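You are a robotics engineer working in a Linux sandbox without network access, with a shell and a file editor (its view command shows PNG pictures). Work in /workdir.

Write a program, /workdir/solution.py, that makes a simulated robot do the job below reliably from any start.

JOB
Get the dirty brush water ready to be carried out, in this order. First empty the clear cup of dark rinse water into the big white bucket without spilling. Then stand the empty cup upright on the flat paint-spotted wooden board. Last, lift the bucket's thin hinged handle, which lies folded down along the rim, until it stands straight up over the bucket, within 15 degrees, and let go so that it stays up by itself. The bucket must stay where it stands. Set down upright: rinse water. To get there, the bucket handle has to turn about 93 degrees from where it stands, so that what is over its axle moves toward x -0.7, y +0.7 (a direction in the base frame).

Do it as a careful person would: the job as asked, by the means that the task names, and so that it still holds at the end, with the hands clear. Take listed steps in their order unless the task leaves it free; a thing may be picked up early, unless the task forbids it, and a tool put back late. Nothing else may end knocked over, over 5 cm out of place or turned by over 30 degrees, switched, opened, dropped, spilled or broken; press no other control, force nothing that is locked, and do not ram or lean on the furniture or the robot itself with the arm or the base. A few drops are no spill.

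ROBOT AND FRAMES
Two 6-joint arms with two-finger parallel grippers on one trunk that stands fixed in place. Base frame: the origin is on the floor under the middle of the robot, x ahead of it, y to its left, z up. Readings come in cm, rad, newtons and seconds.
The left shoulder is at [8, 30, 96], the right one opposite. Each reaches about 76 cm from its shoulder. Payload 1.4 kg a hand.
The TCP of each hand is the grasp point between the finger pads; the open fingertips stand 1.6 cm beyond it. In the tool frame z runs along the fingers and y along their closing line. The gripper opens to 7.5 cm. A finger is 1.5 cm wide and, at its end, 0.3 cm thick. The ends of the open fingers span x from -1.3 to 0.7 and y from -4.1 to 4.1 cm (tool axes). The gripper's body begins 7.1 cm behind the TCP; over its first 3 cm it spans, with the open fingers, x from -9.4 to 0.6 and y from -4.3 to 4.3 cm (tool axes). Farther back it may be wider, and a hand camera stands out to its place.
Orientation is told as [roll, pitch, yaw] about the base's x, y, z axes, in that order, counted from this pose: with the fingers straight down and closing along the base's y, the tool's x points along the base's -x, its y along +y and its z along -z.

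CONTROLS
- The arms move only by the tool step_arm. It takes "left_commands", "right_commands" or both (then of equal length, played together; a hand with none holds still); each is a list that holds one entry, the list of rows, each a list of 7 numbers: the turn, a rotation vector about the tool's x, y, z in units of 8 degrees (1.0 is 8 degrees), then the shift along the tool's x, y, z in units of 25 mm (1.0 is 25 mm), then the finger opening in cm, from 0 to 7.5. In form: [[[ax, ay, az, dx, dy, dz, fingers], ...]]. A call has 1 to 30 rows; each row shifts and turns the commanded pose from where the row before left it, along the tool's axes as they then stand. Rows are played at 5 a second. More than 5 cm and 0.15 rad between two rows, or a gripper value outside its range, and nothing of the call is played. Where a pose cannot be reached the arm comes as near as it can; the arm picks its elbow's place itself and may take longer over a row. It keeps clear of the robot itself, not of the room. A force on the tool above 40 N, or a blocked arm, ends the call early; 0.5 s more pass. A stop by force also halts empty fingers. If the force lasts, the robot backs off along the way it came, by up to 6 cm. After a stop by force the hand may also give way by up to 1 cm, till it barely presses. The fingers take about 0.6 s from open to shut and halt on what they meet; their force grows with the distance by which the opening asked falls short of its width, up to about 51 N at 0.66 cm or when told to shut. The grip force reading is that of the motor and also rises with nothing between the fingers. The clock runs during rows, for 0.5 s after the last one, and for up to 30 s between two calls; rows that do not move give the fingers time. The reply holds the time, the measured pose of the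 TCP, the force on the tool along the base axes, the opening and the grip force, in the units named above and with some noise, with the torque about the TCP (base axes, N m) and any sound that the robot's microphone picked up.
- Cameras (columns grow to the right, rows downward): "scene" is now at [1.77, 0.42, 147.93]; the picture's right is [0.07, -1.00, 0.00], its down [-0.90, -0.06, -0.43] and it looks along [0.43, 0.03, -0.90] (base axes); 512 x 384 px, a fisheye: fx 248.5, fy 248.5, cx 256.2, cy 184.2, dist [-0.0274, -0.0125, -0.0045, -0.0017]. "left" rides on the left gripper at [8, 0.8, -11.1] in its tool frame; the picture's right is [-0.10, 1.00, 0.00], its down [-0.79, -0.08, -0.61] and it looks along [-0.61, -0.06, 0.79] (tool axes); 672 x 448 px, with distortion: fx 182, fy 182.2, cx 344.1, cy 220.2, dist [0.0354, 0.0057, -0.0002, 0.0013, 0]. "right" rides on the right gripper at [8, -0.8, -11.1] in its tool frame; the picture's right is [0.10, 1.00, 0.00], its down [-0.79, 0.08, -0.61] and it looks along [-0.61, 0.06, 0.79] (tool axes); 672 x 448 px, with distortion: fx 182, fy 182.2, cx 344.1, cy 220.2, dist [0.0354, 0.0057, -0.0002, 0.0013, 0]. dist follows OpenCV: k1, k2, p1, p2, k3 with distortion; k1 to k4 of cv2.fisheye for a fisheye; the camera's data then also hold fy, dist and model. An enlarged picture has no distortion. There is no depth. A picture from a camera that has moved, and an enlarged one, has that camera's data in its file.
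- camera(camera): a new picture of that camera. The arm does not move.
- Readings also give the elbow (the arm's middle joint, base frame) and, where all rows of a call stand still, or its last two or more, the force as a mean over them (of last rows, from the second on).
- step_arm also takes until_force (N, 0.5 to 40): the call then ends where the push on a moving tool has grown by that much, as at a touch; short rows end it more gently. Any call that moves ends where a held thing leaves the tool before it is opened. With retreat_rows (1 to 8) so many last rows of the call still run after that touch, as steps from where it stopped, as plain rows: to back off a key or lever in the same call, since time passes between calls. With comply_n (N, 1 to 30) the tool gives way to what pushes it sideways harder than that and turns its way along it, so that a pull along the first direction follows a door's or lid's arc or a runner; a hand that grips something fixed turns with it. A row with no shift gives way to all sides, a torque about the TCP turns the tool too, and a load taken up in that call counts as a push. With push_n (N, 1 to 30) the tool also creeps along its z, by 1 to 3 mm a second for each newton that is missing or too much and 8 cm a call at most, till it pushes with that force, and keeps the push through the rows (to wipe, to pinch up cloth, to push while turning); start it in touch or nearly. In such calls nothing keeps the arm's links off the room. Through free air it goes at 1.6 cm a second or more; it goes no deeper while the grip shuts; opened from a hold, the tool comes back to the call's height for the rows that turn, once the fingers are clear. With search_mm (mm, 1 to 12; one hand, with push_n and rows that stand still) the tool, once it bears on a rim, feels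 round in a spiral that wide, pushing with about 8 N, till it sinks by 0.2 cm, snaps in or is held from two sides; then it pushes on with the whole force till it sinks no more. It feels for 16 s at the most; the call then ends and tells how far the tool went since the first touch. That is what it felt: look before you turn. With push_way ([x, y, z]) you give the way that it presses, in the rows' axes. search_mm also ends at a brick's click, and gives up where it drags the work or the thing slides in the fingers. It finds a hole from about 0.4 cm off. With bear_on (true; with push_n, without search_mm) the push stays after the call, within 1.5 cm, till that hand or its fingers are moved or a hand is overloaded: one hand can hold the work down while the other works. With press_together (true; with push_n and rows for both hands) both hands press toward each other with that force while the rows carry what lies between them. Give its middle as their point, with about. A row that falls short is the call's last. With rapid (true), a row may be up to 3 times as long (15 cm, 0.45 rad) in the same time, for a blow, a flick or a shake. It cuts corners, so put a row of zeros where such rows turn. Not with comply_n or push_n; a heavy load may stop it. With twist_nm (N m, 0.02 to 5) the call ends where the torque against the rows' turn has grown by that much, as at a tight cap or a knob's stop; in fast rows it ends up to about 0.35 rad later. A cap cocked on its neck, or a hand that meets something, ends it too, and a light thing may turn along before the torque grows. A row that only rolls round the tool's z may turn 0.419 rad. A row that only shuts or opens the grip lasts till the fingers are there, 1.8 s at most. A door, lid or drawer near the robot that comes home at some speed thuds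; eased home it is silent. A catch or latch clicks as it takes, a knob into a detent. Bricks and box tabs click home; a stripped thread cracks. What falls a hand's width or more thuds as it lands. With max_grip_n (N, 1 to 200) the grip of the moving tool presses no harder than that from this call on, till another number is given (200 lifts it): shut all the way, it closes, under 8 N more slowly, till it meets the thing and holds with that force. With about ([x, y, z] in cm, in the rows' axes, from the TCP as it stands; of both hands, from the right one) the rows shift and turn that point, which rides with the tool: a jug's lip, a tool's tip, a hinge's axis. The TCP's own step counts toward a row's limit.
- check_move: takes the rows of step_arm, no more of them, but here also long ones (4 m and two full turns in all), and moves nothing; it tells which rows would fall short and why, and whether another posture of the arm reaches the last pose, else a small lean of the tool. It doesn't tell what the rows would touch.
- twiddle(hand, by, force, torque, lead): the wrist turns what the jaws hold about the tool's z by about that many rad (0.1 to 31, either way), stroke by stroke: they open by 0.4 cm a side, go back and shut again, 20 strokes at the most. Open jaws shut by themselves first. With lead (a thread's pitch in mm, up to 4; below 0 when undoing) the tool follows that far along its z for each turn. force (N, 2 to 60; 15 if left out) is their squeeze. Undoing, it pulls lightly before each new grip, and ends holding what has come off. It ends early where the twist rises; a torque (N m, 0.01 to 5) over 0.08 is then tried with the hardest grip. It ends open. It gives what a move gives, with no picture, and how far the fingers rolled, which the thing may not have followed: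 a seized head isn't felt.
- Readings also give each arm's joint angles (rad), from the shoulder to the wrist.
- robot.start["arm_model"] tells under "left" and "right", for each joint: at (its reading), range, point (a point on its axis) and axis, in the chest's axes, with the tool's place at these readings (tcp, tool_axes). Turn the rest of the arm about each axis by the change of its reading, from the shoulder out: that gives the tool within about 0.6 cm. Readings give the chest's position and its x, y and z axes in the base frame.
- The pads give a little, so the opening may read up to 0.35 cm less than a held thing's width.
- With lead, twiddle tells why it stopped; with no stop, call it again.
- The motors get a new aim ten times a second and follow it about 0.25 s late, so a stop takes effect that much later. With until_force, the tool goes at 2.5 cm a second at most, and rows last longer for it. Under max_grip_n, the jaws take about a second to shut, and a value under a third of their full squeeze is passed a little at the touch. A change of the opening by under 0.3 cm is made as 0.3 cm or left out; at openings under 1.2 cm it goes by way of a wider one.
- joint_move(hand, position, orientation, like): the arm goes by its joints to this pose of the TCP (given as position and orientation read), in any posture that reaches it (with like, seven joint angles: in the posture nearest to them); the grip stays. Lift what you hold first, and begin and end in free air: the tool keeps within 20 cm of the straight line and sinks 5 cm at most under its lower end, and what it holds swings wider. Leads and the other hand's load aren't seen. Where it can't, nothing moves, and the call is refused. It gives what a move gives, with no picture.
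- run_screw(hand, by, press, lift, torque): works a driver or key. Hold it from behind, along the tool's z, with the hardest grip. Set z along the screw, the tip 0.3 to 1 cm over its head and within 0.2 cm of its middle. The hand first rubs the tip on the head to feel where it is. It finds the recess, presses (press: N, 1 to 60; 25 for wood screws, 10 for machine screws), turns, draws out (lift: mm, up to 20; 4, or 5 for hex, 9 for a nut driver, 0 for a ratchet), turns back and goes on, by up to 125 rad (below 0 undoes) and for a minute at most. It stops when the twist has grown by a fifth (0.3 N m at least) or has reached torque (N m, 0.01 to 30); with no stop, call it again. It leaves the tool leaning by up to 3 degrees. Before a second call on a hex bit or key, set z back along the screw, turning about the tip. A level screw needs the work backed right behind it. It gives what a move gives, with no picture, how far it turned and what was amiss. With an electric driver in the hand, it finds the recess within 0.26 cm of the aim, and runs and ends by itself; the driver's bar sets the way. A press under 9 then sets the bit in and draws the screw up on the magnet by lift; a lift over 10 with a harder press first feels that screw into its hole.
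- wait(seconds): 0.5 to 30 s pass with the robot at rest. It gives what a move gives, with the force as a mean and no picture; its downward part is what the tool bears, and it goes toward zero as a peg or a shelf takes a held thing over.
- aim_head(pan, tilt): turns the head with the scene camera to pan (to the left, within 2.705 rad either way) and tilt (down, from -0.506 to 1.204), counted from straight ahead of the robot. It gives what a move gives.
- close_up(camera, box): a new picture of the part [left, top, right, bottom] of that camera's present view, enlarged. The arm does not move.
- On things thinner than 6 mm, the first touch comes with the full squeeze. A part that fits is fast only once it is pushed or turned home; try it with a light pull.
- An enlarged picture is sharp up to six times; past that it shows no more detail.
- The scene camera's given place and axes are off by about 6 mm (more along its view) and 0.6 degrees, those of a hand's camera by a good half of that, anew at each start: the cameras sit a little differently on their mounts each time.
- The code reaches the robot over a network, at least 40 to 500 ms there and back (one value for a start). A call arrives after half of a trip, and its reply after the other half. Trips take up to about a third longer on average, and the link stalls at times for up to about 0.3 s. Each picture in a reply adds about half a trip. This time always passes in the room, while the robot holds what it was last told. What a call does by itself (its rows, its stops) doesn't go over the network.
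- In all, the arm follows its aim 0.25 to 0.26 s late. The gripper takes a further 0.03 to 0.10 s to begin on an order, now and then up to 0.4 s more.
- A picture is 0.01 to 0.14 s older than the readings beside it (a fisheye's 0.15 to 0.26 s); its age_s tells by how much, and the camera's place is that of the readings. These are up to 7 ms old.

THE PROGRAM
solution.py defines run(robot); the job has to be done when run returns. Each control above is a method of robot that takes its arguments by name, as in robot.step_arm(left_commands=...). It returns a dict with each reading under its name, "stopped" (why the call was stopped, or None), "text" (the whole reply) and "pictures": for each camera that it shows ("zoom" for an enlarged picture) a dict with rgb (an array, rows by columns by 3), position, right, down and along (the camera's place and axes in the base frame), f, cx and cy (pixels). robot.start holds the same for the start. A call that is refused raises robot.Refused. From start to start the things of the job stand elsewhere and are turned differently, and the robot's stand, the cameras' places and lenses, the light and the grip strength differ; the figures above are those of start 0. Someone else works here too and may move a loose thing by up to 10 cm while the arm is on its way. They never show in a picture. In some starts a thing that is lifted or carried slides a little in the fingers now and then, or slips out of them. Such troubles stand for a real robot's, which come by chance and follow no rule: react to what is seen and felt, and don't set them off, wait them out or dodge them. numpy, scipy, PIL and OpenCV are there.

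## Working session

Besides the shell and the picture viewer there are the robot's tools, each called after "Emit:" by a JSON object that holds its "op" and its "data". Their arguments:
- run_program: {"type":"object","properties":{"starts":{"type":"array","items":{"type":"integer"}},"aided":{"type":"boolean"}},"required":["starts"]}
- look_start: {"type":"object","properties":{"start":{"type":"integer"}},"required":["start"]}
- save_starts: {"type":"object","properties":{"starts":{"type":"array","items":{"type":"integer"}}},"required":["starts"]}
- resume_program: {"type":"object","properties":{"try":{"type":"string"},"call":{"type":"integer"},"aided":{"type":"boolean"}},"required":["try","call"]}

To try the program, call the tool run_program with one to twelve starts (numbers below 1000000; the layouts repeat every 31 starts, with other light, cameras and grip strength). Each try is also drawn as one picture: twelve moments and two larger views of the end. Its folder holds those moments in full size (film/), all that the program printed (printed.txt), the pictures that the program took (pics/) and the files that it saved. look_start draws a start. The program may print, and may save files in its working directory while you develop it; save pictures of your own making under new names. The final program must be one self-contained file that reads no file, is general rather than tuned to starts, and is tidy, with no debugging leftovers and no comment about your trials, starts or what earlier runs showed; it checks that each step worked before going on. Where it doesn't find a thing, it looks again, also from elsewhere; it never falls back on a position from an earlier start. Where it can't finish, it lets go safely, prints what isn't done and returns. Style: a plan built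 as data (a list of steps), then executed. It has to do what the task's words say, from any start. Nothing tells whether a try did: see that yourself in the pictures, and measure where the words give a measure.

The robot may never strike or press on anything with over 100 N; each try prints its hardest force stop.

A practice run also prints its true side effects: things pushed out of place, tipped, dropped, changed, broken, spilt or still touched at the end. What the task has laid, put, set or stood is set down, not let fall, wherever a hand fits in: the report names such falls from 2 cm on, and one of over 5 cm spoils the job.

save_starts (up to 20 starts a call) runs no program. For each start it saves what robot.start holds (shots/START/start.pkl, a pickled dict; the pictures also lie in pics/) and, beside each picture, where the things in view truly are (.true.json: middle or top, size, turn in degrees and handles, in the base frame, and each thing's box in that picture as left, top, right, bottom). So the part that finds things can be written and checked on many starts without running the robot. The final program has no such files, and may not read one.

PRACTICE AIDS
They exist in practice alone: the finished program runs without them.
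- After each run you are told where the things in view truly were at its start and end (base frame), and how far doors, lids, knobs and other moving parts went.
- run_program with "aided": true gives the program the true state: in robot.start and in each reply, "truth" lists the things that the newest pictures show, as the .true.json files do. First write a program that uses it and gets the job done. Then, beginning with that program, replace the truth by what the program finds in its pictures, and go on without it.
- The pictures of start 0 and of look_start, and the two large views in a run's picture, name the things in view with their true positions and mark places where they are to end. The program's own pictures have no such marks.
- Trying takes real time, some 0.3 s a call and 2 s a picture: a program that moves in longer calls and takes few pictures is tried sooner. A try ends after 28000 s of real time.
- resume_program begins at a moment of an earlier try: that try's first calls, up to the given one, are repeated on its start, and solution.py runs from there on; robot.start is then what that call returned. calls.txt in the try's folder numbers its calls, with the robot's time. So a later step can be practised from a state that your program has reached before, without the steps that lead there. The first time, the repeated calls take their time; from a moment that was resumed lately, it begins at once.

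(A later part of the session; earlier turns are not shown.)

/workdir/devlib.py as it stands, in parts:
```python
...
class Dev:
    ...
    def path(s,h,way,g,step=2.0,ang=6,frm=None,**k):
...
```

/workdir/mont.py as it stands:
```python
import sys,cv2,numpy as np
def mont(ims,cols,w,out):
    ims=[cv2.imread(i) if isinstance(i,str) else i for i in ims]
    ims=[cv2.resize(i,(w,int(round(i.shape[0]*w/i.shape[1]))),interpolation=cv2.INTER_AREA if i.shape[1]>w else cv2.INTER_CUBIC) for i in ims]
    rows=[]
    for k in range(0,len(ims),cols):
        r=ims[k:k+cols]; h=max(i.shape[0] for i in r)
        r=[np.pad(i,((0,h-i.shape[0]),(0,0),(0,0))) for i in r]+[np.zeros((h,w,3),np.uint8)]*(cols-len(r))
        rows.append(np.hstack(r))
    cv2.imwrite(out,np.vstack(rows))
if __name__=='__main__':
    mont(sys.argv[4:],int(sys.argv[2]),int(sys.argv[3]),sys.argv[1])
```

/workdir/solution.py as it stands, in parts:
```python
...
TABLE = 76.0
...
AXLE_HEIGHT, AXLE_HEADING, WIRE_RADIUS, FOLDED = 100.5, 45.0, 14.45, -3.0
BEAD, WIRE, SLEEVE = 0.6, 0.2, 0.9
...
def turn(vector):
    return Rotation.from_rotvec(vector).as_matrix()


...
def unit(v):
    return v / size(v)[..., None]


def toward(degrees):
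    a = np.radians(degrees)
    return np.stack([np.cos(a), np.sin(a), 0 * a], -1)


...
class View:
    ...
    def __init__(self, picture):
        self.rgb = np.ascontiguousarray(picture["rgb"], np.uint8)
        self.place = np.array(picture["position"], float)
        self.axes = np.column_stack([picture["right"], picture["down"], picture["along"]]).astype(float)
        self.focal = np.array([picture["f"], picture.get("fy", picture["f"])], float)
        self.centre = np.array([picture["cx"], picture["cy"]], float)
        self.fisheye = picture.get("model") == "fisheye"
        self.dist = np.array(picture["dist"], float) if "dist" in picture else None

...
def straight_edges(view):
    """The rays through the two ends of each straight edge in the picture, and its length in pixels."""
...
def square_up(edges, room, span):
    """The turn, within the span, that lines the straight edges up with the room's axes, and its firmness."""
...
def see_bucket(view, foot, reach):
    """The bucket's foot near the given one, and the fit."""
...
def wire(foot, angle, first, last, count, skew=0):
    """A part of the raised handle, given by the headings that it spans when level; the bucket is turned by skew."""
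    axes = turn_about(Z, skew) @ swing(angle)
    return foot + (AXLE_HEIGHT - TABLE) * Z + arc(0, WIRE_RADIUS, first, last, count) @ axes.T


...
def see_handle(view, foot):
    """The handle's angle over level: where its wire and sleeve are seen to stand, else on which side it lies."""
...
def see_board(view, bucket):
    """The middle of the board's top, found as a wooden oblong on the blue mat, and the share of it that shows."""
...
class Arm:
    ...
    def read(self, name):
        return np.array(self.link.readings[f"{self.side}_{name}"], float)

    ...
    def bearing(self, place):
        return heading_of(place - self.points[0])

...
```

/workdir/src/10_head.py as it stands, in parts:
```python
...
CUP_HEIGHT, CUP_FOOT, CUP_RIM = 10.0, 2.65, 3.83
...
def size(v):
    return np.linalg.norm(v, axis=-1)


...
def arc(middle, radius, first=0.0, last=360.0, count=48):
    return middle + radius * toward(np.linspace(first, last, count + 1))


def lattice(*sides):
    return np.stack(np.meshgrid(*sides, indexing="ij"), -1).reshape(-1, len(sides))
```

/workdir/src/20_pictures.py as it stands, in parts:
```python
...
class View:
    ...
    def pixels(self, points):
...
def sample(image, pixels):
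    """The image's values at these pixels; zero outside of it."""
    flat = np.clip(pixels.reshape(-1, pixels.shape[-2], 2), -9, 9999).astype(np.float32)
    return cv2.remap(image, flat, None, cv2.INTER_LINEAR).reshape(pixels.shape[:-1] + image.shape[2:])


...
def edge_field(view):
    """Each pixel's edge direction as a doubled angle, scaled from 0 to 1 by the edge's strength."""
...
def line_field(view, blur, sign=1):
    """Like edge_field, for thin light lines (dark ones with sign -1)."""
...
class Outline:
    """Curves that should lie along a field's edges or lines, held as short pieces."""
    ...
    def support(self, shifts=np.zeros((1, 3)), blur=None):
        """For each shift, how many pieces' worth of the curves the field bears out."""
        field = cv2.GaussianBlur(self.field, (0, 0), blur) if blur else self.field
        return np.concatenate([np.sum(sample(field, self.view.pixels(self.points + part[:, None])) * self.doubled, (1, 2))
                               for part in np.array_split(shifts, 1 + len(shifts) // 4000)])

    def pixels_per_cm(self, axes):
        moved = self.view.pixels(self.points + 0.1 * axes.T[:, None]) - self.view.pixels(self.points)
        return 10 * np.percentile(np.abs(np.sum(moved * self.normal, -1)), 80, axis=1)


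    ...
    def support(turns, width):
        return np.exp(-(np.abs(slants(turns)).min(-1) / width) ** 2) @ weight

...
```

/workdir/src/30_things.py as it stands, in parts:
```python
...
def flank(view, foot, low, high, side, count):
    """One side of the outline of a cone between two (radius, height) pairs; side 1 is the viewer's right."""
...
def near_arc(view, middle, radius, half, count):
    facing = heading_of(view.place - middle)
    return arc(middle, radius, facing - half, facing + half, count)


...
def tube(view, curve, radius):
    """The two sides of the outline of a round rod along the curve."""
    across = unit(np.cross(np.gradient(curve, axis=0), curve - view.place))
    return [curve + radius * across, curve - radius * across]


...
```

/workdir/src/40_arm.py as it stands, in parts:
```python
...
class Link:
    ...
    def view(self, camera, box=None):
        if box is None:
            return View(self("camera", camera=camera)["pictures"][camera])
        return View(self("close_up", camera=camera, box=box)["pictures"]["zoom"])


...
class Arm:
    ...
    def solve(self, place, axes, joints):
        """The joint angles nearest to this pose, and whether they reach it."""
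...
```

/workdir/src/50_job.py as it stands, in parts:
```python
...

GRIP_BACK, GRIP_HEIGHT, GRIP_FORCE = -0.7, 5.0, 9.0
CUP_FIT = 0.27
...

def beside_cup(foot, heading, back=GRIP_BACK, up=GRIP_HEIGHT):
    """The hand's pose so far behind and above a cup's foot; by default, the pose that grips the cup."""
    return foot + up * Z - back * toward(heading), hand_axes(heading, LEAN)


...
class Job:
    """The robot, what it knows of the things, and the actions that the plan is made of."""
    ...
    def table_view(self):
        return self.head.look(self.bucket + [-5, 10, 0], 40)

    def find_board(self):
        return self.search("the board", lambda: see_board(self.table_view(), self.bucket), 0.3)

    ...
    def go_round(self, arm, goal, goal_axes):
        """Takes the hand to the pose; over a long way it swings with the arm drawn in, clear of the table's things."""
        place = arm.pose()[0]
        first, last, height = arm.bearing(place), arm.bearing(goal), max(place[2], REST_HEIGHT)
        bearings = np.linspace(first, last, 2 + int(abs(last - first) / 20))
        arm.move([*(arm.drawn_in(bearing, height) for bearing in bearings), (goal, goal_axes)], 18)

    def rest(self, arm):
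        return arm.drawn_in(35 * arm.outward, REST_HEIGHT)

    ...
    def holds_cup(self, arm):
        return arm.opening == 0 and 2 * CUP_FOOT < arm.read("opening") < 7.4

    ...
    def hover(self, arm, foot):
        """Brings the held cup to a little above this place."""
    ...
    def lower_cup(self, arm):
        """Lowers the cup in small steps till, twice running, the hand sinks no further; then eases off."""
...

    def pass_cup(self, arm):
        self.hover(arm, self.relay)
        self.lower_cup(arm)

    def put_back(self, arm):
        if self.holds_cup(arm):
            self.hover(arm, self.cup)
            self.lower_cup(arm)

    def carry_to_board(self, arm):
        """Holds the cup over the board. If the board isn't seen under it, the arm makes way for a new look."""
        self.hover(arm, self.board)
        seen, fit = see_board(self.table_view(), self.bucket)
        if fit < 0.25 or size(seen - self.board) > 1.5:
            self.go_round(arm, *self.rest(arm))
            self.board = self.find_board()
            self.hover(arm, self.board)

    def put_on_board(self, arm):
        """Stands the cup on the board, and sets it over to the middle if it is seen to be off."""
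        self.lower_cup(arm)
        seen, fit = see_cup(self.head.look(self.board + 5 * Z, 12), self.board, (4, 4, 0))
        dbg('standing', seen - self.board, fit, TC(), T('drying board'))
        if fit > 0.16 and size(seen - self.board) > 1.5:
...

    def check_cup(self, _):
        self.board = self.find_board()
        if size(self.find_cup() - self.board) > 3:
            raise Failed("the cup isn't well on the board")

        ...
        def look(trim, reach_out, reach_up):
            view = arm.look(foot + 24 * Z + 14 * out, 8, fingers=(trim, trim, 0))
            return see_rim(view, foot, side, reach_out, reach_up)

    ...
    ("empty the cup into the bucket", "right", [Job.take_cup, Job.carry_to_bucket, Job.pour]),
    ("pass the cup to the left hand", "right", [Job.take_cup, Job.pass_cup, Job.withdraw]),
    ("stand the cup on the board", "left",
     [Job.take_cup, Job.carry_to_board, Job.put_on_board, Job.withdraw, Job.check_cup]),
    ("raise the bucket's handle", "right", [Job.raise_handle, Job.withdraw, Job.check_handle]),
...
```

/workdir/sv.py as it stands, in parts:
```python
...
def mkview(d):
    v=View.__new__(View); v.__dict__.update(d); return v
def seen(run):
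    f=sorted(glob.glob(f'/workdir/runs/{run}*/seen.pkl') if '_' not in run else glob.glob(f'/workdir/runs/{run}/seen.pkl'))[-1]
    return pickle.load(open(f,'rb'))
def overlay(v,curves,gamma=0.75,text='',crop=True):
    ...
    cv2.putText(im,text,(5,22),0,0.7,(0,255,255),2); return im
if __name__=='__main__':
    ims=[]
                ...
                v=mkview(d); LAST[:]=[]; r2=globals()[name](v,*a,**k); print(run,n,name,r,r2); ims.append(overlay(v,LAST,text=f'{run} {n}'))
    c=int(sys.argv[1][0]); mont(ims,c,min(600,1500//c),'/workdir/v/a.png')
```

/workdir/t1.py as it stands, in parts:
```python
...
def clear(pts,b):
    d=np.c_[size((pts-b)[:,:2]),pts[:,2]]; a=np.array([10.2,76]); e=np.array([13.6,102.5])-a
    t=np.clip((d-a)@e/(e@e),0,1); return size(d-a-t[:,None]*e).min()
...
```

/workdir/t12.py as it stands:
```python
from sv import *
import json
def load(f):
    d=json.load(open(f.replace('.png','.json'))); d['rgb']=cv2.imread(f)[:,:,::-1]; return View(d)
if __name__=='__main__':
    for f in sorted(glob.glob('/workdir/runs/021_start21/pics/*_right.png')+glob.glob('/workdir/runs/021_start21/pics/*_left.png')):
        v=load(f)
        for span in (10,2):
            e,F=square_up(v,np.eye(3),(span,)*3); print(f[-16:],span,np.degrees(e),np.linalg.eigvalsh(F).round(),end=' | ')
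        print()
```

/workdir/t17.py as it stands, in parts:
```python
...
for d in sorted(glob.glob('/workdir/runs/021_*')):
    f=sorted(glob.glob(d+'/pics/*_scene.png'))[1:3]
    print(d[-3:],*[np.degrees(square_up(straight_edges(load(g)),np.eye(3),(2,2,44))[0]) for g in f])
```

```bash
cd /workdir && cat > t19.py <<'E'
from sv import *
import sv
match=sv._m
def mk(view,foot,var):
    edges=edge_field(view) if not hasattr(view,'E') else view.E; view.E=edges
    if not hasattr(view,'L'): view.L=line_field(view, np.clip(0.09 * view.focal[0] / size(foot - view.place), 1.0, 2.0))
    rim=arc(foot + (CUP_HEIGHT - 0.1) * Z, CUP_RIM)
    rings = [rim, near_arc(view, foot + 8.7 * Z, 3.62, 60, 8), near_arc(view, foot + 0.05 * Z, CUP_FOOT, 80, 12)]
    sides = [flank(view, foot, (2.79, 1.4), (3.58, 8.5), side, 12) for side in (1, -1)]
    sides += [near_arc(view, foot + z * Z, radius, 70, 10) for radius, z in ((CUP_FOOT, 0), (2.74, 1.3))]
    if var:
        r,z,t,n=var; sides+=tube(view,arc(foot+z*Z,r,count=n),t)
    return [Outline(view,view.L,rings),Outline(view,edges,sides)]
data=[]
for d in sorted(glob.glob('/workdir/runs/02[0-3]_*')):
    for n,name,v,a,k,r,t in pickle.load(open(d+'/seen.pkl','rb')):
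        if name=='see_cup' and tuple(a[1])==(2,2,1.5) and a[0][1]>0: data.append((d[-11:],n,mkview(v),a,r))
if __name__=='__main__':
    print(len(data))
    good=[x for x in data if x[4][1]>0.27]
    for t in (0.06,0.09,0.12,0.15,0.18):
        print(t,[[round(np.mean([Outline(v,mk(v,r[0],None)[1].field,tube(v,arc(r[0]+z*Z,rad),t)).support()[0]/96 for _,_,v,a,r in good]),2).item() for z in (9.85,9.9,9.95)] for rad in (3.73,3.78,3.83,3.88)])
E
python3 t19.py
```

```text
45
0.06 [[0.32, 0.32, 0.32], [0.32, 0.33, 0.32], [0.32, 0.35, 0.33], [0.32, 0.35, 0.33]]
0.09 [[0.32, 0.32, 0.3], [0.34, 0.35, 0.32], [0.35, 0.39, 0.34], [0.35, 0.39, 0.34]]
0.12 [[0.31, 0.32, 0.29], [0.35, 0.36, 0.31], [0.37, 0.39, 0.33], [0.37, 0.39, 0.34]]
0.15 [[0.29, 0.31, 0.28], [0.33, 0.34, 0.29], [0.36, 0.35, 0.3], [0.35, 0.35, 0.29]]
0.18 [[0.26, 0.28, 0.26], [0.29, 0.29, 0.26], [0.3, 0.3, 0.25], [0.29, 0.28, 0.23]]
```

```bash
cd /workdir && cat > t20.py <<'E'
from t19 import *
for var in (None,(3.85,9.9,0.11,24),(3.85,9.9,0.11,40)):
    R=[];M=[];Fs=[]
    for d,n,v,a,r in data:
        o=mk(v,r[0],var); s,f=match(o,(2.5,2,2.5),a[2]); foot=r[0]+s; o=mk(v,foot,var); N=sum(len(x.points) for x in o)
        s2,f=match(o,(.3,.3,.3),a[2])
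        sh=lattice(np.arange(-3,3.01,.25),np.arange(-1.5,1.51,.075),np.arange(-2.5,2.51,.075)); sh=sh[size(sh)>1.0]
        g=sum(x.support(sh@a[2].T+s2) for x in o).max()/N
        R.append(g/f); M.append(size(s+s2)); Fs.append(f)
    print(var,'false/true',np.percentile(R,[50,90,100]),'fit',np.percentile(Fs,[0,10,50]),'moved',[(data[i][0],data[i][1],round(float(m),1)) for i,m in enumerate(M) if m>0.5])
E
time python3 t20.py
```

```text
None false/true [0.76 0.9  0.97] fit [0.23 0.24 0.28] moved [('021_start14', 67, 0.5), ('/022_start8', 75, 0.7), ('/022_start8', 157, 1.9), ('/022_start8', 179, 2.1)]
(3.85, 9.9, 0.11, 24) false/true [0.8  0.89 0.94] fit [0.21 0.25 0.3 ] moved [('021_start14', 67, 0.5), ('021_start21', 108, 0.6), ('022_start21', 205, 2.6), ('/022_start8', 75, 1.0), ('/022_start8', 157, 1.0), ('/022_start8', 179, 2.1)]
(3.85, 9.9, 0.11, 40) false/true [0.81 0.87 1.02] fit [0.22 0.25 0.31] moved [('022_start21', 205, 2.5), ('/022_start8', 75, 0.7), ('/022_start8', 157, 1.9), ('/022_start8', 179, 2.1), ('/023_start8', 82, 0.5)]
real	1m54.496s
user	2m17.368s
sys	0m9.501s
```

```bash
cd /workdir && python3 - <<'E'
p='src/50_job.py'; s=open(p).read()
a=s.index("    def pass_cup(self"); b=s.index("    def check_cup")
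s=s[:a]+'''    def put_back(self, arm):
        if self.holds_cup(arm):
            self.hover(arm, self.cup)
            self.lower_cup(arm)

    def carry_to_relay(self, arm):
        self.hover(arm, self.relay)

    def carry_to_board(self, arm):
        """Holds the cup over the board. If the board isn't seen under it, the arm makes way for a new look."""
        creep = CREEP * toward(arm.bearing(self.board))
        self.hover(arm, self.board - creep)
        seen, fit = see_board(self.table_view(), self.bucket)
        if fit < 0.25 or size(seen - self.board) > 1.5:
            self.go_round(arm, *self.rest(arm))
            self.board = self.find_board()
            self.hover(arm, self.board - creep)

'''+s[b:]
s=s.replace("[Job.take_cup, Job.pass_cup, Job.withdraw]","[Job.take_cup, Job.carry_to_relay, Job.lower_cup, Job.withdraw]").replace("Job.put_on_board","Job.lower_cup")
a=s.index("GRIP_BACK, GRIP_HEIGHT"); b=s.index("def beside_cup")
s=s[:a]+'''GRIP_BACK, GRIP_HEIGHT = -0.7, 5.0  # the grasp point behind and above the cup's foot
GRIP_FORCE = 9.0  # newtons, gentle on the thin cup
CREEP = 0.7  # the soft arm gives forward by this much when it sets a thing down
CUP_FIT = 0.27  # the least fit at which the head has seen the cup
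ASTRIDE = 12.4  # the finger corners' distance from the axle's middle with the wire well between them
UPRIGHT = 11.0  # degrees by which the handle may lean
REST_HEIGHT, POUR_HEIGHT, CARRY_HEIGHT = 102.0, 111.5, 114.5
WAY_TO_CUP = [(13.0, 19.0), (9.0, 12.0), (5.5, 5.8), (GRIP_BACK, GRIP_HEIGHT)]
WAY_WITH_CUP = [(6.0, 15.0), (GRIP_BACK, 9.0), (GRIP_BACK, GRIP_HEIGHT)]
HAND_CORNERS = np.vstack([lattice([0], (-4.1, 4.1), [1.6]), lattice((-9.4, 0.6), (-5.8, 5.8), (-7, -10)),
                          lattice((-13, 11), (-3.6, 3.6), (-13, -17, -21, -25))])


'''+s[b:]
open(p,'w').write(s)
E
cat > f.sh <<'E'
cd /workdir; cat src/[1-9][0-9]_*.py | grep -vE "dbg\(|^ *held\(" > solution.py; python3 -m py_compile solution.py; awk 'length>120{print FILENAME": "FNR": "length}' solution.py
E
sh f.sh; python3 -m pyflakes solution.py 2>&1 | head; python3 -m pycodestyle --max-line-length=120 solution.py 2>&1 | head; wc -l solution.py; awk 'length>120' solution.py
```

```text
solution.py: 173: 122
solution.py: 495: 124
python3.13: No module named pyflakes
python3.13: No module named pycodestyle
978 solution.py
        return np.concatenate([np.sum(sample(field, self.view.pixels(self.points + part[:, None])) * self.doubled, (1, 2))
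        joints, reached = self.solve(place, axes, np.array([np.radians(self.bearing(place)), 0.4, 2.2, -0.6, np.pi / 2, 0]))
```

```bash
cd /workdir && python3 - <<'E'
p='src/20_pictures.py'; s=open(p).read()
a=s.index("        return np.concatenate([np.sum(sample(field"); b=s.index("    def pixels_per_cm")
s=s[:a]+'''        parts = np.array_split(shifts[:, None], 1 + len(shifts) // 4000)
        values = (sample(field, self.view.pixels(self.points + part)) for part in parts)
        return np.concatenate([np.sum(value * self.doubled, (1, 2)) for value in values])

'''+s[b:]
open(p,'w').write(s)
p='src/40_arm.py'; s=open(p).read()
s=s.replace('''        joints, reached = self.solve(place, axes, np.array([np.radians(self.bearing(place)), 0.4, 2.2, -0.6, np.pi / 2, 0]))
''','''        elbow_up = np.array([np.radians(self.bearing(place)), 0.4, 2.2, -0.6, np.pi / 2, 0])
        joints, reached = self.solve(place, axes, elbow_up)
''')
open(p,'w').write(s)
E
sh f.sh
```

```text
(no output)
```

Emit:
{"op": "run_program", "data": {"starts": [100,101,102,103,104,105,106,107,108,110]}}

```text
start 100: the program ran to its end; ended at 163 s after 141 calls; force stops 0; side effects: none; picture: runs/024_start100/film.png
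truly, at the start (base frame, cm): rinse water cup middle [47.7, -32.8, 81.0], turned 22.0 degrees; bucket middle [60.0, -3.0, 89.2], turned 45.0 degrees; drying board middle [56.0, 23.0, 76.3], turned 0.0 degrees; bucket handle middle [69.4, -12.4, 99.8], turned to 93.0 degrees (shut 93.0, open -93.0); used paper towel middle [52.5, -56.0, 76.4], its own corners [[61.8, -52.1, 76.9], [45.2, -49.5, 76.0], [43.3, -60.1, 76.4], [59.8, -62.6, 76.3]], 100% lying open; grey floor tile middle [73.0, 24.0, 76.4], turned -85.0 degrees; single doorway tile middle [73.0, 32.5, 78.9], turned -90.0 degrees; palette lid middle [62.9, -40.3, 76.9], turned -90.0 degrees; coiled steel cable middle [50.3, -87.0, 105.7]; fine paint brush middle [68.8, -56.0, 76.3], turned 86.0 degrees; overhead camera middle [64.6, -39.0, 102.7], turned to -35.0 degrees (shut -35.0, open 35.0); primed floor tile middle [81.5, 32.0, 76.4], turned -89.0 degrees; bare floor tile middle [81.5, 24.0, 76.3], turned -93.0 degrees
truly, at the end (base frame, cm): rinse water cup middle [56.2, 23.5, 81.6], turned 51.0 degrees; bucket middle [60.0, -3.0, 89.2], turned 45.0 degrees; drying board middle [56.0, 23.0, 76.3], turned 0.0 degrees; bucket handle middle [59.8, -2.8, 113.8], turned to -1.5 degrees (shut 93.0, open -93.0); used paper towel middle [52.5, -56.0, 76.4], its own corners [[61.8, -52.1, 76.9], [45.2, -49.5, 76.0], [43.3, -60.1, 76.4], [59.8, -62.6, 76.3]], 100% lying open; overhead camera middle [64.6, -39.0, 102.7], turned to -35.0 degrees (shut -35.0, open 35.0); palette lid middle [62.9, -40.3, 76.9], turned -90.0 degrees
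truly, parts that move: bucket handle turns from 93 (shut) to -93 (open) degrees: 93 at the start, -7.3 to 93 on the way, -1.5 at the end; overhead camera turns from -35 (shut) to 35 (open) degrees: -35 at the start, -35 to -35 on the way, -35 at the end; overhead camera record key slides from 0 (shut) to 2 (open) mm: -0 at the start, -0 to -0 on the way, -0 at the end

start 101: the program ran to its end; ended at 161 s after 155 calls; force stops 0; side effects: none; picture: runs/024_start101/film.png
truly, at the start (base frame, cm): rinse water cup middle [55.0, -24.7, 81.0], turned -93.0 degrees; bucket middle [50.0, 2.0, 89.2], turned 45.0 degrees; drying board middle [46.0, 28.0, 76.3], turned 0.0 degrees; bucket handle middle [59.4, -7.4, 99.8], turned to 93.0 degrees (shut 93.0, open -93.0); palette lid middle [52.9, -35.3, 76.9], turned -90.0 degrees; grey floor tile middle [63.0, 29.0, 76.4], turned -85.0 degrees; used paper towel middle [42.5, -51.0, 76.4], its own corners [[51.8, -47.1, 76.9], [35.2, -44.5, 76.0], [33.3, -55.1, 76.4], [49.8, -57.6, 76.3]], 100% lying open; single doorway tile middle [63.0, 37.5, 78.9], turned -90.0 degrees; overhead camera middle [54.6, -34.0, 102.7], turned to -35.0 degrees (shut -35.0, open 35.0); bare floor tile middle [71.5, 29.0, 76.3], turned -93.0 degrees; corner doorway tile middle [61.5, -39.2, 78.9], turned 160.0 degrees; primed floor tile middle [71.5, 37.0, 76.4], turned -89.0 degrees; fine paint brush middle [58.8, -51.0, 76.3], turned 86.0 degrees; yellow stippling brush middle [70.2, 52.6, 76.4], turned -6.0 degrees; black ink pot lid middle [81.5, 30.0, 79.9], turned -90.0 degrees; black ink pot middle [81.5, 30.0, 78.0], turned -90.0 degrees
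truly, at the end (base frame, cm): rinse water cup middle [47.5, 27.0, 81.6], turned -59.0 degrees; bucket middle [50.0, 2.0, 89.2], turned 45.0 degrees; drying board middle [46.0, 28.0, 76.3], turned 0.0 degrees; bucket handle middle [49.8, 2.2, 113.8], turned to -1.2 degrees (shut 93.0, open -93.0); overhead camera middle [54.6, -34.0, 102.7], turned to -35.0 degrees (shut -35.0, open 35.0); used paper towel middle [42.5, -51.0, 76.4], its own corners [[51.8, -47.1, 76.9], [35.2, -44.5, 76.0], [33.3, -55.1, 76.4], [49.8, -57.6, 76.3]], 100% lying open; palette lid middle [52.9, -35.3, 76.9], turned -90.0 degrees; coiled steel cable middle [40.3, -82.0, 105.7]; fine paint brush middle [58.8, -51.0, 76.3], turned 86.0 degrees; corner doorway tile middle [61.5, -39.2, 78.9], turned 160.0 degrees; castle grey paint bottle cap middle [64.5, -59.5, 87.5], turned -150.0 degrees; single doorway tile middle [63.0, 37.5, 78.9], turned -90.0 degrees; grey floor tile middle [63.0, 29.0, 76.4], turned -85.0 degrees; castle grey paint bottle middle [64.5, -59.5, 81.2], turned -150.0 degrees
truly, parts that move: bucket handle turns from 93 (shut) to -93 (open) degrees: 93 at the start, -1.2 to 93 on the way, -1.2 at the end; overhead camera turns from -35 (shut) to 35 (open) degrees: -35 at the start, -35 to -35 on the way, -35 at the end; overhead camera record key slides from 0 (shut) to 2 (open) mm: -0 at the start, -0 to -0 on the way, -0 at the end
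stand the cup on the board: the cup has moved

start 102: the program ran to its end; ended at 173 s after 139 calls; force stops 0; side effects: none; picture: runs/024_start102/film.png
truly, at the start (base frame, cm): rinse water cup middle [45.0, -38.0, 81.0], turned 58.0 degrees; bucket middle [55.0, -3.0, 89.2], turned 45.0 degrees; drying board middle [51.0, 23.0, 76.3], turned 0.0 degrees; bucket handle middle [64.4, -12.4, 99.8], turned to 93.0 degrees (shut 93.0, open -93.0); used paper towel middle [47.5, -56.0, 76.4], its own corners [[56.8, -52.1, 76.9], [40.2, -49.5, 76.0], [38.3, -60.1, 76.4], [54.8, -62.6, 76.3]], 100% lying open; single doorway tile middle [68.0, 32.5, 78.9], turned -90.0 degrees; grey floor tile middle [68.0, 24.0, 76.4], turned -85.0 degrees; palette lid middle [57.9, -40.3, 76.9], turned -90.0 degrees; fine paint brush middle [63.8, -56.0, 76.3], turned 86.0 degrees; overhead camera middle [59.6, -39.0, 102.7], turned to -35.0 degrees (shut -35.0, open 35.0); coiled steel cable middle [45.3, -87.0, 105.7]; primed floor tile middle [76.5, 32.0, 76.4], turned -89.0 degrees; bare floor tile middle [76.5, 24.0, 76.3], turned -93.0 degrees; corner doorway tile middle [66.5, -44.2, 78.9], turned 160.0 degrees; castle grey paint bottle cap middle [69.5, -64.5, 87.5], turned -150.0 degrees; castle grey paint bottle middle [69.5, -64.5, 81.2], turned -150.0 degrees
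truly, at the end (base frame, cm): rinse water cup middle [51.2, 23.0, 81.6], turned 99.0 degrees; bucket middle [55.0, -3.0, 89.2], turned 45.0 degrees; drying board middle [51.0, 23.0, 76.3], turned 0.0 degrees; bucket handle middle [54.6, -2.6, 113.8], turned to -2.2 degrees (shut 93.0, open -93.0); overhead camera middle [59.6, -39.0, 102.7], turned to -35.0 degrees (shut -35.0, open 35.0); used paper towel middle [47.5, -56.0, 76.4], its own corners [[56.8, -52.1, 76.9], [40.2, -49.5, 76.0], [38.3, -60.1, 76.4], [54.8, -62.6, 76.3]], 100% lying open; palette lid middle [57.9, -40.3, 76.9], turned -90.0 degrees; fine paint brush middle [63.8, -56.0, 76.3], turned 86.0 degrees; corner doorway tile middle [66.5, -44.2, 78.9], turned 160.0 degrees
truly, parts that move: bucket handle turns from 93 (shut) to -93 (open) degrees: 93 at the start, -2.2 to 93 on the way, -2.2 at the end; overhead camera turns from -35 (shut) to 35 (open) degrees: -35 at the start, -35 to -35 on the way, -35 at the end; overhead camera record key slides from 0 (shut) to 2 (open) mm: -0 at the start, -0 to -0 on the way, -0 at the end

start 103: the program ran to its end; ended at 297 s after 232 calls; force stops 0; side effects: none; picture: runs/024_start103/film.png
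truly, at the start (base frame, cm): rinse water cup middle [50.6, -34.5, 81.0], turned -129.0 degrees; bucket middle [60.0, -3.0, 89.2], turned 45.0 degrees; drying board middle [56.0, 23.0, 76.3], turned 0.0 degrees; bucket handle middle [69.4, -12.4, 99.8], turned to 93.0 degrees (shut 93.0, open -93.0); used paper towel middle [52.5, -56.0, 76.4], its own corners [[61.8, -52.1, 76.9], [45.2, -49.5, 76.0], [43.3, -60.1, 76.4], [59.8, -62.6, 76.3]], 100% lying open; single doorway tile middle [73.0, 32.5, 78.9], turned -90.0 degrees; grey floor tile middle [73.0, 24.0, 76.4], turned -85.0 degrees; palette lid middle [62.9, -40.3, 76.9], turned -90.0 degrees; fine paint brush middle [68.8, -56.0, 76.3], turned 86.0 degrees; overhead camera middle [64.6, -39.0, 102.7], turned to -35.0 degrees (shut -35.0, open 35.0); coiled steel cable middle [50.3, -87.0, 105.7]; primed floor tile middle [81.5, 32.0, 76.4], turned -89.0 degrees; corner doorway tile middle [71.5, -44.2, 78.9], turned 160.0 degrees; bare floor tile middle [81.5, 24.0, 76.3], turned -93.0 degrees
truly, at the end (base frame, cm): rinse water cup middle [56.4, 23.0, 81.6], turned -127.0 degrees; bucket middle [59.9, -3.2, 89.2], turned 44.0 degrees; drying board middle [56.0, 23.0, 76.3], turned 0.0 degrees; bucket handle middle [69.2, -12.6, 99.8], turned to 93.0 degrees (shut 93.0, open -93.0); used paper towel middle [52.5, -56.0, 76.4], its own corners [[61.8, -52.1, 76.9], [45.2, -49.5, 76.0], [43.3, -60.1, 76.4], [59.8, -62.6, 76.3]], 100% lying open; overhead camera middle [64.6, -39.0, 102.7], turned to -35.0 degrees (shut -35.0, open 35.0); palette lid middle [62.9, -40.3, 76.9], turned -90.0 degrees
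truly, parts that move: bucket handle turns from 93 (shut) to -93 (open) degrees: 93 at the start, -4.3 to 93 on the way, 93 at the end; overhead camera turns from -35 (shut) to 35 (open) degrees: -35 at the start, -35 to -35 on the way, -35 at the end; overhead camera record key slides from 0 (shut) to 2 (open) mm: -0 at the start, -0 to -0 on the way, -0 at the end
raise the bucket's handle: the handle isn't between the fingers
raise the bucket's handle: the handle isn't between the fingers
raise the bucket's handle: the handle isn't between the fingers
raise the bucket's handle: the handle isn't between the fingers
Not done: raise the bucket's handle

start 104: the program ran to its end; ended at 172 s after 138 calls; force stops 0; side effects: none; picture: runs/024_start104/film.png
truly, at the start (base frame, cm): rinse water cup middle [46.4, -35.0, 81.0], turned 87.0 degrees; bucket middle [55.0, -3.0, 89.2], turned 45.0 degrees; drying board middle [50.5, 24.0, 76.3], turned -176.0 degrees; bucket handle middle [64.4, -12.4, 99.8], turned to 93.0 degrees (shut 93.0, open -93.0); palette lid middle [57.9, -40.3, 76.9], turned -90.0 degrees; overhead camera middle [59.6, -39.0, 102.7], turned to -35.0 degrees (shut -35.0, open 35.0); used paper towel middle [47.5, -56.0, 76.4], its own corners [[56.8, -52.1, 76.9], [40.2, -49.5, 76.0], [38.3, -60.1, 76.4], [54.8, -62.6, 76.3]], 100% lying open; single doorway tile middle [68.0, 32.5, 78.9], turned -90.0 degrees; grey floor tile middle [68.0, 24.0, 76.4], turned -85.0 degrees; fine paint brush middle [63.8, -56.0, 76.3], turned 86.0 degrees; primed floor tile middle [76.5, 32.0, 76.4], turned -89.0 degrees; bare floor tile middle [76.5, 24.0, 76.3], turned -93.0 degrees; red basecoat brush middle [76.5,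 41.8, 76.4], turned 5.0 degrees
truly, at the end (base frame, cm): rinse water cup middle [51.7, 23.3, 81.6], turned 114.0 degrees; bucket middle [55.0, -3.0, 89.2], turned 45.0 degrees; drying board middle [50.5, 24.0, 76.3], turned -176.0 degrees; bucket handle middle [54.7, -2.7, 113.8], turned to -2.0 degrees (shut 93.0, open -93.0); overhead camera middle [59.6, -39.0, 102.7], turned to -35.0 degrees (shut -35.0, open 35.0); used paper towel middle [47.5, -56.0, 76.4], its own corners [[56.8, -52.1, 76.9], [40.2, -49.5, 76.0], [38.3, -60.1, 76.4], [54.8, -62.6, 76.3]], 100% lying open; palette lid middle [57.9, -40.3, 76.9], turned -90.0 degrees
truly, parts that move: bucket handle turns from 93 (shut) to -93 (open) degrees: 93 at the start, -2 to 93 on the way, -2 at the end; overhead camera turns from -35 (shut) to 35 (open) degrees: -35 at the start, -35 to -35 on the way, -35 at the end; overhead camera record key slides from 0 (shut) to 2 (open) mm: -0 at the start, -0 to -0 on the way, -0 at the end

start 105: the program ran to its end; ended at 149 s after 135 calls; force stops 0; side effects: none; picture: runs/024_start105/film.png
truly, at the start (base frame, cm): rinse water cup middle [44.7, -29.3, 81.0], turned 1.0 degrees; bucket middle [50.0, 2.0, 89.2], turned 45.0 degrees; drying board middle [46.0, 28.0, 76.3], turned 0.0 degrees; bucket handle middle [59.4, -7.4, 99.8], turned to 93.0 degrees (shut 93.0, open -93.0); used paper towel middle [42.5, -51.0, 76.4], its own corners [[51.8, -47.1, 76.9], [35.2, -44.5, 76.0], [33.3, -55.1, 76.4], [49.8, -57.6, 76.3]], 100% lying open; grey floor tile middle [63.0, 29.0, 76.4], turned -85.0 degrees; single doorway tile middle [63.0, 37.5, 78.9], turned -90.0 degrees; fine paint brush middle [58.8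, -51.0, 76.3], turned 86.0 degrees; palette lid middle [52.9, -35.3, 76.9], turned -90.0 degrees; castle grey paint bottle cap middle [64.5, -59.5, 87.5], turned -150.0 degrees; overhead camera middle [54.6, -34.0, 102.7], turned to -35.0 degrees (shut -35.0, open 35.0); coiled steel cable middle [40.3, -82.0, 105.7]; castle grey paint bottle middle [64.5, -59.5, 81.2], turned -150.0 degrees; bare floor tile middle [71.5, 29.0, 76.3], turned -93.0 degrees; primed floor tile middle [71.5, 37.0, 76.4], turned -89.0 degrees; corner doorway tile middle [61.5, -39.2, 78.9], turned 160.0 degrees
truly, at the end (base frame, cm): rinse water cup middle [46.1, 27.3, 81.6], turned 40.0 degrees; bucket middle [50.0, 2.0, 89.2], turned 45.0 degrees; drying board middle [46.0, 28.0, 76.3], turned 0.0 degrees; bucket handle middle [49.9, 2.1, 113.8], turned to -0.8 degrees (shut 93.0, open -93.0); overhead camera middle [54.6, -34.0, 102.7], turned to -35.0 degrees (shut -35.0, open 35.0); used paper towel middle [42.5, -51.0, 76.4], its own corners [[51.8, -47.1, 76.9], [35.2, -44.5, 76.0], [33.3, -55.1, 76.4], [49.8, -57.6, 76.3]], 100% lying open; palette lid middle [52.9, -35.3, 76.9], turned -90.0 degrees; coiled steel cable middle [40.3, -82.0, 105.7]; fine paint brush middle [58.8, -51.0, 76.3], turned 86.0 degrees; corner doorway tile middle [61.5, -39.2, 78.9], turned 160.0 degrees; castle grey paint bottle cap middle [64.5, -59.5, 87.5], turned -150.0 degrees; single doorway tile middle [63.0, 37.5, 78.9], turned -90.0 degrees; castle grey paint bottle middle [64.5, -59.5, 81.2], turned -150.0 degrees
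truly, parts that move: bucket handle turns from 93 (shut) to -93 (open) degrees: 93 at the start, -0.8 to 93 on the way, -0.8 at the end; overhead camera turns from -35 (shut) to 35 (open) degrees: -35 at the start, -35 to -35 on the way, -35 at the end; overhead camera record key slides from 0 (shut) to 2 (open) mm: -0 at the start, -0 to -0 on the way, -0 at the end

start 106: the program ran to its end; ended at 160 s after 146 calls; force stops 0; side effects: none; picture: runs/024_start106/film.png
truly, at the start (base frame, cm): rinse water cup middle [64.7, -34.3, 81.0], turned 91.0 degrees; bucket middle [60.0, -8.0, 89.2], turned 45.0 degrees; drying board middle [56.0, 18.0, 76.3], turned 0.0 degrees; palette lid middle [62.9, -45.3, 76.9], turned -90.0 degrees; overhead camera middle [64.6, -44.0, 102.7], turned to -35.0 degrees (shut -35.0, open 35.0); used paper towel middle [52.5, -61.0, 76.4], its own corners [[61.8, -57.1, 76.9], [45.2, -54.5, 76.0], [43.3, -65.1, 76.4], [59.8, -67.6, 76.3]], 100% lying open; single doorway tile middle [73.0, 27.5, 78.9], turned -90.0 degrees; grey floor tile middle [73.0, 19.0, 76.4], turned -85.0 degrees; primed floor tile middle [81.5, 27.0, 76.4], turned -89.0 degrees; fine paint brush middle [68.8, -61.0, 76.3], turned 86.0 degrees
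truly, at the end (base frame, cm): rinse water cup middle [55.9, 18.2, 81.6], turned 108.0 degrees; bucket middle [60.0, -8.0, 89.2], turned 45.0 degrees; drying board middle [56.0, 18.0, 76.3], turned 0.0 degrees; bucket handle middle [59.7, -7.7, 113.8], turned to -2.0 degrees (shut 93.0, open -93.0); overhead camera middle [64.6, -44.0, 102.7], turned to -35.0 degrees (shut -35.0, open 35.0); used paper towel middle [52.5, -61.0, 76.4], its own corners [[61.8, -57.1, 76.9], [45.2, -54.5, 76.0], [43.3, -65.1, 76.4], [59.8, -67.6, 76.3]], 100% lying open; palette lid middle [62.9, -45.3, 76.9], turned -90.0 degrees
truly, parts that move: overhead camera turns from -35 (shut) to 35 (open) degrees: -35 at the start, -35 to -35 on the way, -35 at the end; bucket handle turns from 93 (shut) to -93 (open) degrees: 93 at the start, -3.6 to 93 on the way, -2 at the end; overhead camera record key slides from 0 (shut) to 2 (open) mm: -0 at the start, -0 to -0 on the way, -0 at the end

start 107: the program ran to its end; ended at 148 s after 140 calls; force stops 0; side effects: none; picture: runs/024_start107/film.png
truly, at the start (base frame, cm): rinse water cup middle [52.3, -37.3, 81.0], turned -59.0 degrees; bucket middle [60.0, -8.0, 89.2], turned 45.0 degrees; drying board middle [56.0, 18.0, 76.3], turned 0.0 degrees; used paper towel middle [52.5, -61.0, 76.4], its own corners [[61.8, -57.1, 76.9], [45.2, -54.5, 76.0], [43.3, -65.1, 76.4], [59.8, -67.6, 76.3]], 100% lying open; single doorway tile middle [73.0, 27.5, 78.9], turned -90.0 degrees; grey floor tile middle [73.0, 19.0, 76.4], turned -85.0 degrees; palette lid middle [62.9, -45.3, 76.9], turned -90.0 degrees; overhead camera middle [64.6, -44.0, 102.7], turned to -35.0 degrees (shut -35.0, open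 35.0); fine paint brush middle [68.8, -61.0, 76.3], turned 86.0 degrees; primed floor tile middle [81.5, 27.0, 76.4], turned -89.0 degrees; coiled steel cable middle [50.3, -92.0, 105.7]; corner doorway tile middle [71.5, -49.2, 78.9], turned 160.0 degrees; bare floor tile middle [81.5, 19.0, 76.3], turned -93.0 degrees
truly, at the end (base frame, cm): rinse water cup middle [56.4, 17.7, 81.6], turned -46.0 degrees; bucket middle [60.0, -8.0, 89.2], turned 45.0 degrees; drying board middle [56.0, 18.0, 76.3], turned 0.0 degrees; bucket handle middle [59.6, -7.5, 113.8], turned to -2.7 degrees (shut 93.0, open -93.0); overhead camera middle [64.6, -44.0, 102.7], turned to -35.0 degrees (shut -35.0, open 35.0); used paper towel middle [52.5, -61.0, 76.4], its own corners [[61.8, -57.1, 76.9], [45.2, -54.5, 76.0], [43.3, -65.1, 76.4], [59.8, -67.6, 76.3]], 100% lying open; palette lid middle [62.9, -45.3, 76.9], turned -90.0 degrees
truly, parts that move: overhead camera turns from -35 (shut) to 35 (open) degrees: -35 at the start, -35 to -35 on the way, -35 at the end; bucket handle turns from 93 (shut) to -93 (open) degrees: 93 at the start, -2.7 to 93 on the way, -2.7 at the end; overhead camera record key slides from 0 (shut) to 2 (open) mm: -0 at the start, -0 to -0 on the way, -0 at the end

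start 108: the program ran to its end; ended at 168 s after 148 calls; force stops 0; side effects: none; picture: runs/024_start108/film.png
truly, at the start (base frame, cm): rinse water cup middle [51.2, -25.5, 81.0], turned -121.0 degrees; bucket middle [55.0, 2.0, 89.2], turned 45.0 degrees; drying board middle [51.0, 28.0, 76.3], turned 0.0 degrees; bucket handle middle [64.4, -7.4, 99.8], turned to 93.0 degrees (shut 93.0, open -93.0); palette lid middle [57.9, -35.3, 76.9], turned -90.0 degrees; overhead camera middle [59.6, -34.0, 102.7], turned to -35.0 degrees (shut -35.0, open 35.0); used paper towel middle [47.5, -51.0, 76.4], its own corners [[56.8, -47.1, 76.9], [40.2, -44.5, 76.0], [38.3, -55.1, 76.4], [54.8, -57.6, 76.3]], 100% lying open; corner doorway tile middle [66.5, -39.2, 78.9], turned 160.0 degrees; grey floor tile middle [68.0, 29.0, 76.4], turned -85.0 degrees; single doorway tile middle [68.0, 37.5, 78.9], turned -90.0 degrees; fine paint brush middle [63.8, -51.0, 76.3], turned 86.0 degrees; bare floor tile middle [76.5, 29.0, 76.3], turned -93.0 degrees; primed floor tile middle [76.5, 37.0, 76.4], turned -89.0 degrees; castle grey paint bottle cap middle [69.5, -59.5, 87.5], turned -150.0 degrees; castle grey paint bottle middle [69.5, -59.5, 81.2], turned -150.0 degrees
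truly, at the end (base frame, cm): rinse water cup middle [51.4, 27.2, 81.6], turned -106.0 degrees; bucket middle [55.0, 2.0, 89.2], turned 45.0 degrees; drying board middle [51.3, 28.0, 76.3], turned 0.0 degrees; bucket handle middle [55.0, 2.0, 113.8], turned to -0.0 degrees (shut 93.0, open -93.0); used paper towel middle [47.5, -51.0, 76.4], its own corners [[56.8, -47.1, 76.9], [40.2, -44.5, 76.0], [38.3, -55.1, 76.4], [54.8, -57.6, 76.3]], 100% lying open; overhead camera middle [59.6, -34.0, 102.7], turned to -35.0 degrees (shut -35.0, open 35.0); coiled steel cable middle [45.3, -82.0, 105.7]; palette lid middle [57.9, -35.3, 76.9], turned -90.0 degrees
truly, parts that move: bucket handle turns from 93 (shut) to -93 (open) degrees: 93 at the start, 0 to 93 on the way, -0 at the end; overhead camera turns from -35 (shut) to 35 (open) degrees: -35 at the start, -35 to -35 on the way, -35 at the end; overhead camera record key slides from 0 (shut) to 2 (open) mm: -0 at the start, -0 to -0 on the way, -0 at the end

start 110: the program ran to its end; ended at 173 s after 139 calls; force stops 0; side effects: none; picture: runs/024_start110/film.png
truly, at the start (base frame, cm): rinse water cup middle [42.4, -40.2, 81.0], turned -140.0 degrees; bucket middle [50.0, -3.0, 89.2], turned 45.0 degrees; drying board middle [46.7, 23.6, 76.3], turned -179.0 degrees; used paper towel middle [42.5, -56.0, 76.4], its own corners [[51.8, -52.1, 76.9], [35.2, -49.5, 76.0], [33.3, -60.1, 76.4], [49.8, -62.6, 76.3]], 100% lying open; single doorway tile middle [63.0, 32.5, 78.9], turned -90.0 degrees; grey floor tile middle [63.0, 24.0, 76.4], turned -85.0 degrees; palette lid middle [52.9, -40.3, 76.9], turned -90.0 degrees; fine paint brush middle [58.8, -56.0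, 76.3], turned 86.0 degrees; primed floor tile middle [71.5, 32.0, 76.4], turned -89.0 degrees; overhead camera middle [54.6, -39.0, 102.7], turned to -35.0 degrees (shut -35.0, open 35.0); bare floor tile middle [71.5, 24.0, 76.3], turned -93.0 degrees; corner doorway tile middle [61.5, -44.2, 78.9], turned 160.0 degrees; castle grey paint bottle cap middle [64.5, -64.5, 87.5], turned -150.0 degrees; coiled steel cable middle [40.3, -87.0, 105.7]; castle grey paint bottle middle [64.5, -64.5, 81.2], turned -150.0 degrees; earth stone paint bottle cap middle [77.8, 11.4, 87.0], turned -98.0 degrees
truly, at the end (base frame, cm): rinse water cup middle [48.0, 23.1, 81.6], turned -107.0 degrees; bucket middle [50.0, -3.0, 89.2], turned 45.0 degrees; drying board middle [46.7, 23.6, 76.3], turned -179.0 degrees; bucket handle middle [49.4, -2.4, 113.8], turned to -4.0 degrees (shut 93.0, open -93.0); overhead camera middle [54.6, -39.0, 102.7], turned to -35.0 degrees (shut -35.0, open 35.0); used paper towel middle [42.5, -56.0, 76.4], its own corners [[51.8, -52.1, 76.9], [35.2, -49.5, 76.0], [33.3, -60.1, 76.4], [49.8, -62.6, 76.3]], 100% lying open; palette lid middle [52.9, -40.3, 76.9], turned -90.0 degrees; corner doorway tile middle [61.5, -44.2, 78.9], turned 160.0 degrees; fine paint brush middle [58.8, -56.0, 76.3], turned 86.0 degrees; coiled steel cable middle [40.3, -87.0, 105.7]; castle grey paint bottle cap middle [64.5, -64.5, 87.5], turned -150.0 degrees; single doorway tile middle [63.0, 32.5, 78.9], turned -90.0 degrees
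truly, parts that move: overhead camera turns from -35 (shut) to 35 (open) degrees: -35 at the start, -35 to -35 on the way, -35 at the end; bucket handle turns from 93 (shut) to -93 (open) degrees: 93 at the start, -4 to 93 on the way, -4 at the end; overhead camera record key slides from 0 (shut) to 2 (open) mm: -0 at the start, -0 to -0 on the way, -0 at the end
```

```bash
cd /workdir && cp solution.py final_024.py && cat > hv.py <<'E'
"""handle pictures of an unaided run: (file, view, bucket foot)"""
from t12 import *
import sv,os
sv.dbg=lambda *a: F.append(round(float(a[1]),2))
F=[]
def handle_views(d):
    fs=sorted(glob.glob(d+'/pics/*.png')); sc=[f for f in fs if f.endswith('_scene.png')][1]
    C=turn(square_up(straight_edges(load(sc)),np.eye(3),(2,2,44))[0])
    H=[]
    for f in fs:
        j=json.load(open(f.replace('.png','.json')))
        if 'zoom' in f and j['position'][2]>140:
            v=load(f); v.axes=C@v.axes; H.append((f,v))
    foot=see_bucket(H[0][1],np.array([57,0,TABLE]),22)[0]; foot=see_bucket(H[1][1],foot,3)[0]; out=[]
    for i,(f,v) in enumerate(H):
        aim=lambda z:size(unit(foot+z*Z-v.place)-v.axes[:,2])
        if aim(29)<0.06: out.append((f,v,foot))
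        elif aim(14)<0.05 and v.focal[0]>1.5*H[0][1].focal[0]: foot=see_bucket(v,foot,3)[0]
    return out
def hcurves(v,foot,ang):
    m=AXLE_HEADING-90
    return tube(v,wire(foot,ang,m-16,m+16,12),SLEEVE)+[wire(foot,ang,m+22*s,m+75*s,16) for s in (1,-1)]
if __name__=='__main__':
    ims=[]
    for f,v,foot in handle_views('/workdir/runs/'+sys.argv[1]):
        F.clear(); a=see_handle(v,foot); print(os.path.basename(f),foot,a,F)
        ims.append(overlay(v,hcurves(v,foot,a if 50<a<130 else 90),text=os.path.basename(f)[:3]))
    mont([ims[int(i)] for i in sys.argv[2].split(',')],3,500,'/workdir/v/a.png')
E
python3 hv.py 024_start103 1,2,3
```

```text
Traceback (most recent call last):
  File "/workdir/hv.py", line 28, in <module>
    mont([ims[int(i)] for i in sys.argv[2].split(',')],3,500,'/workdir/v/a.png')
          ~~~^^^^^^^^
IndexError: list index out of range
```

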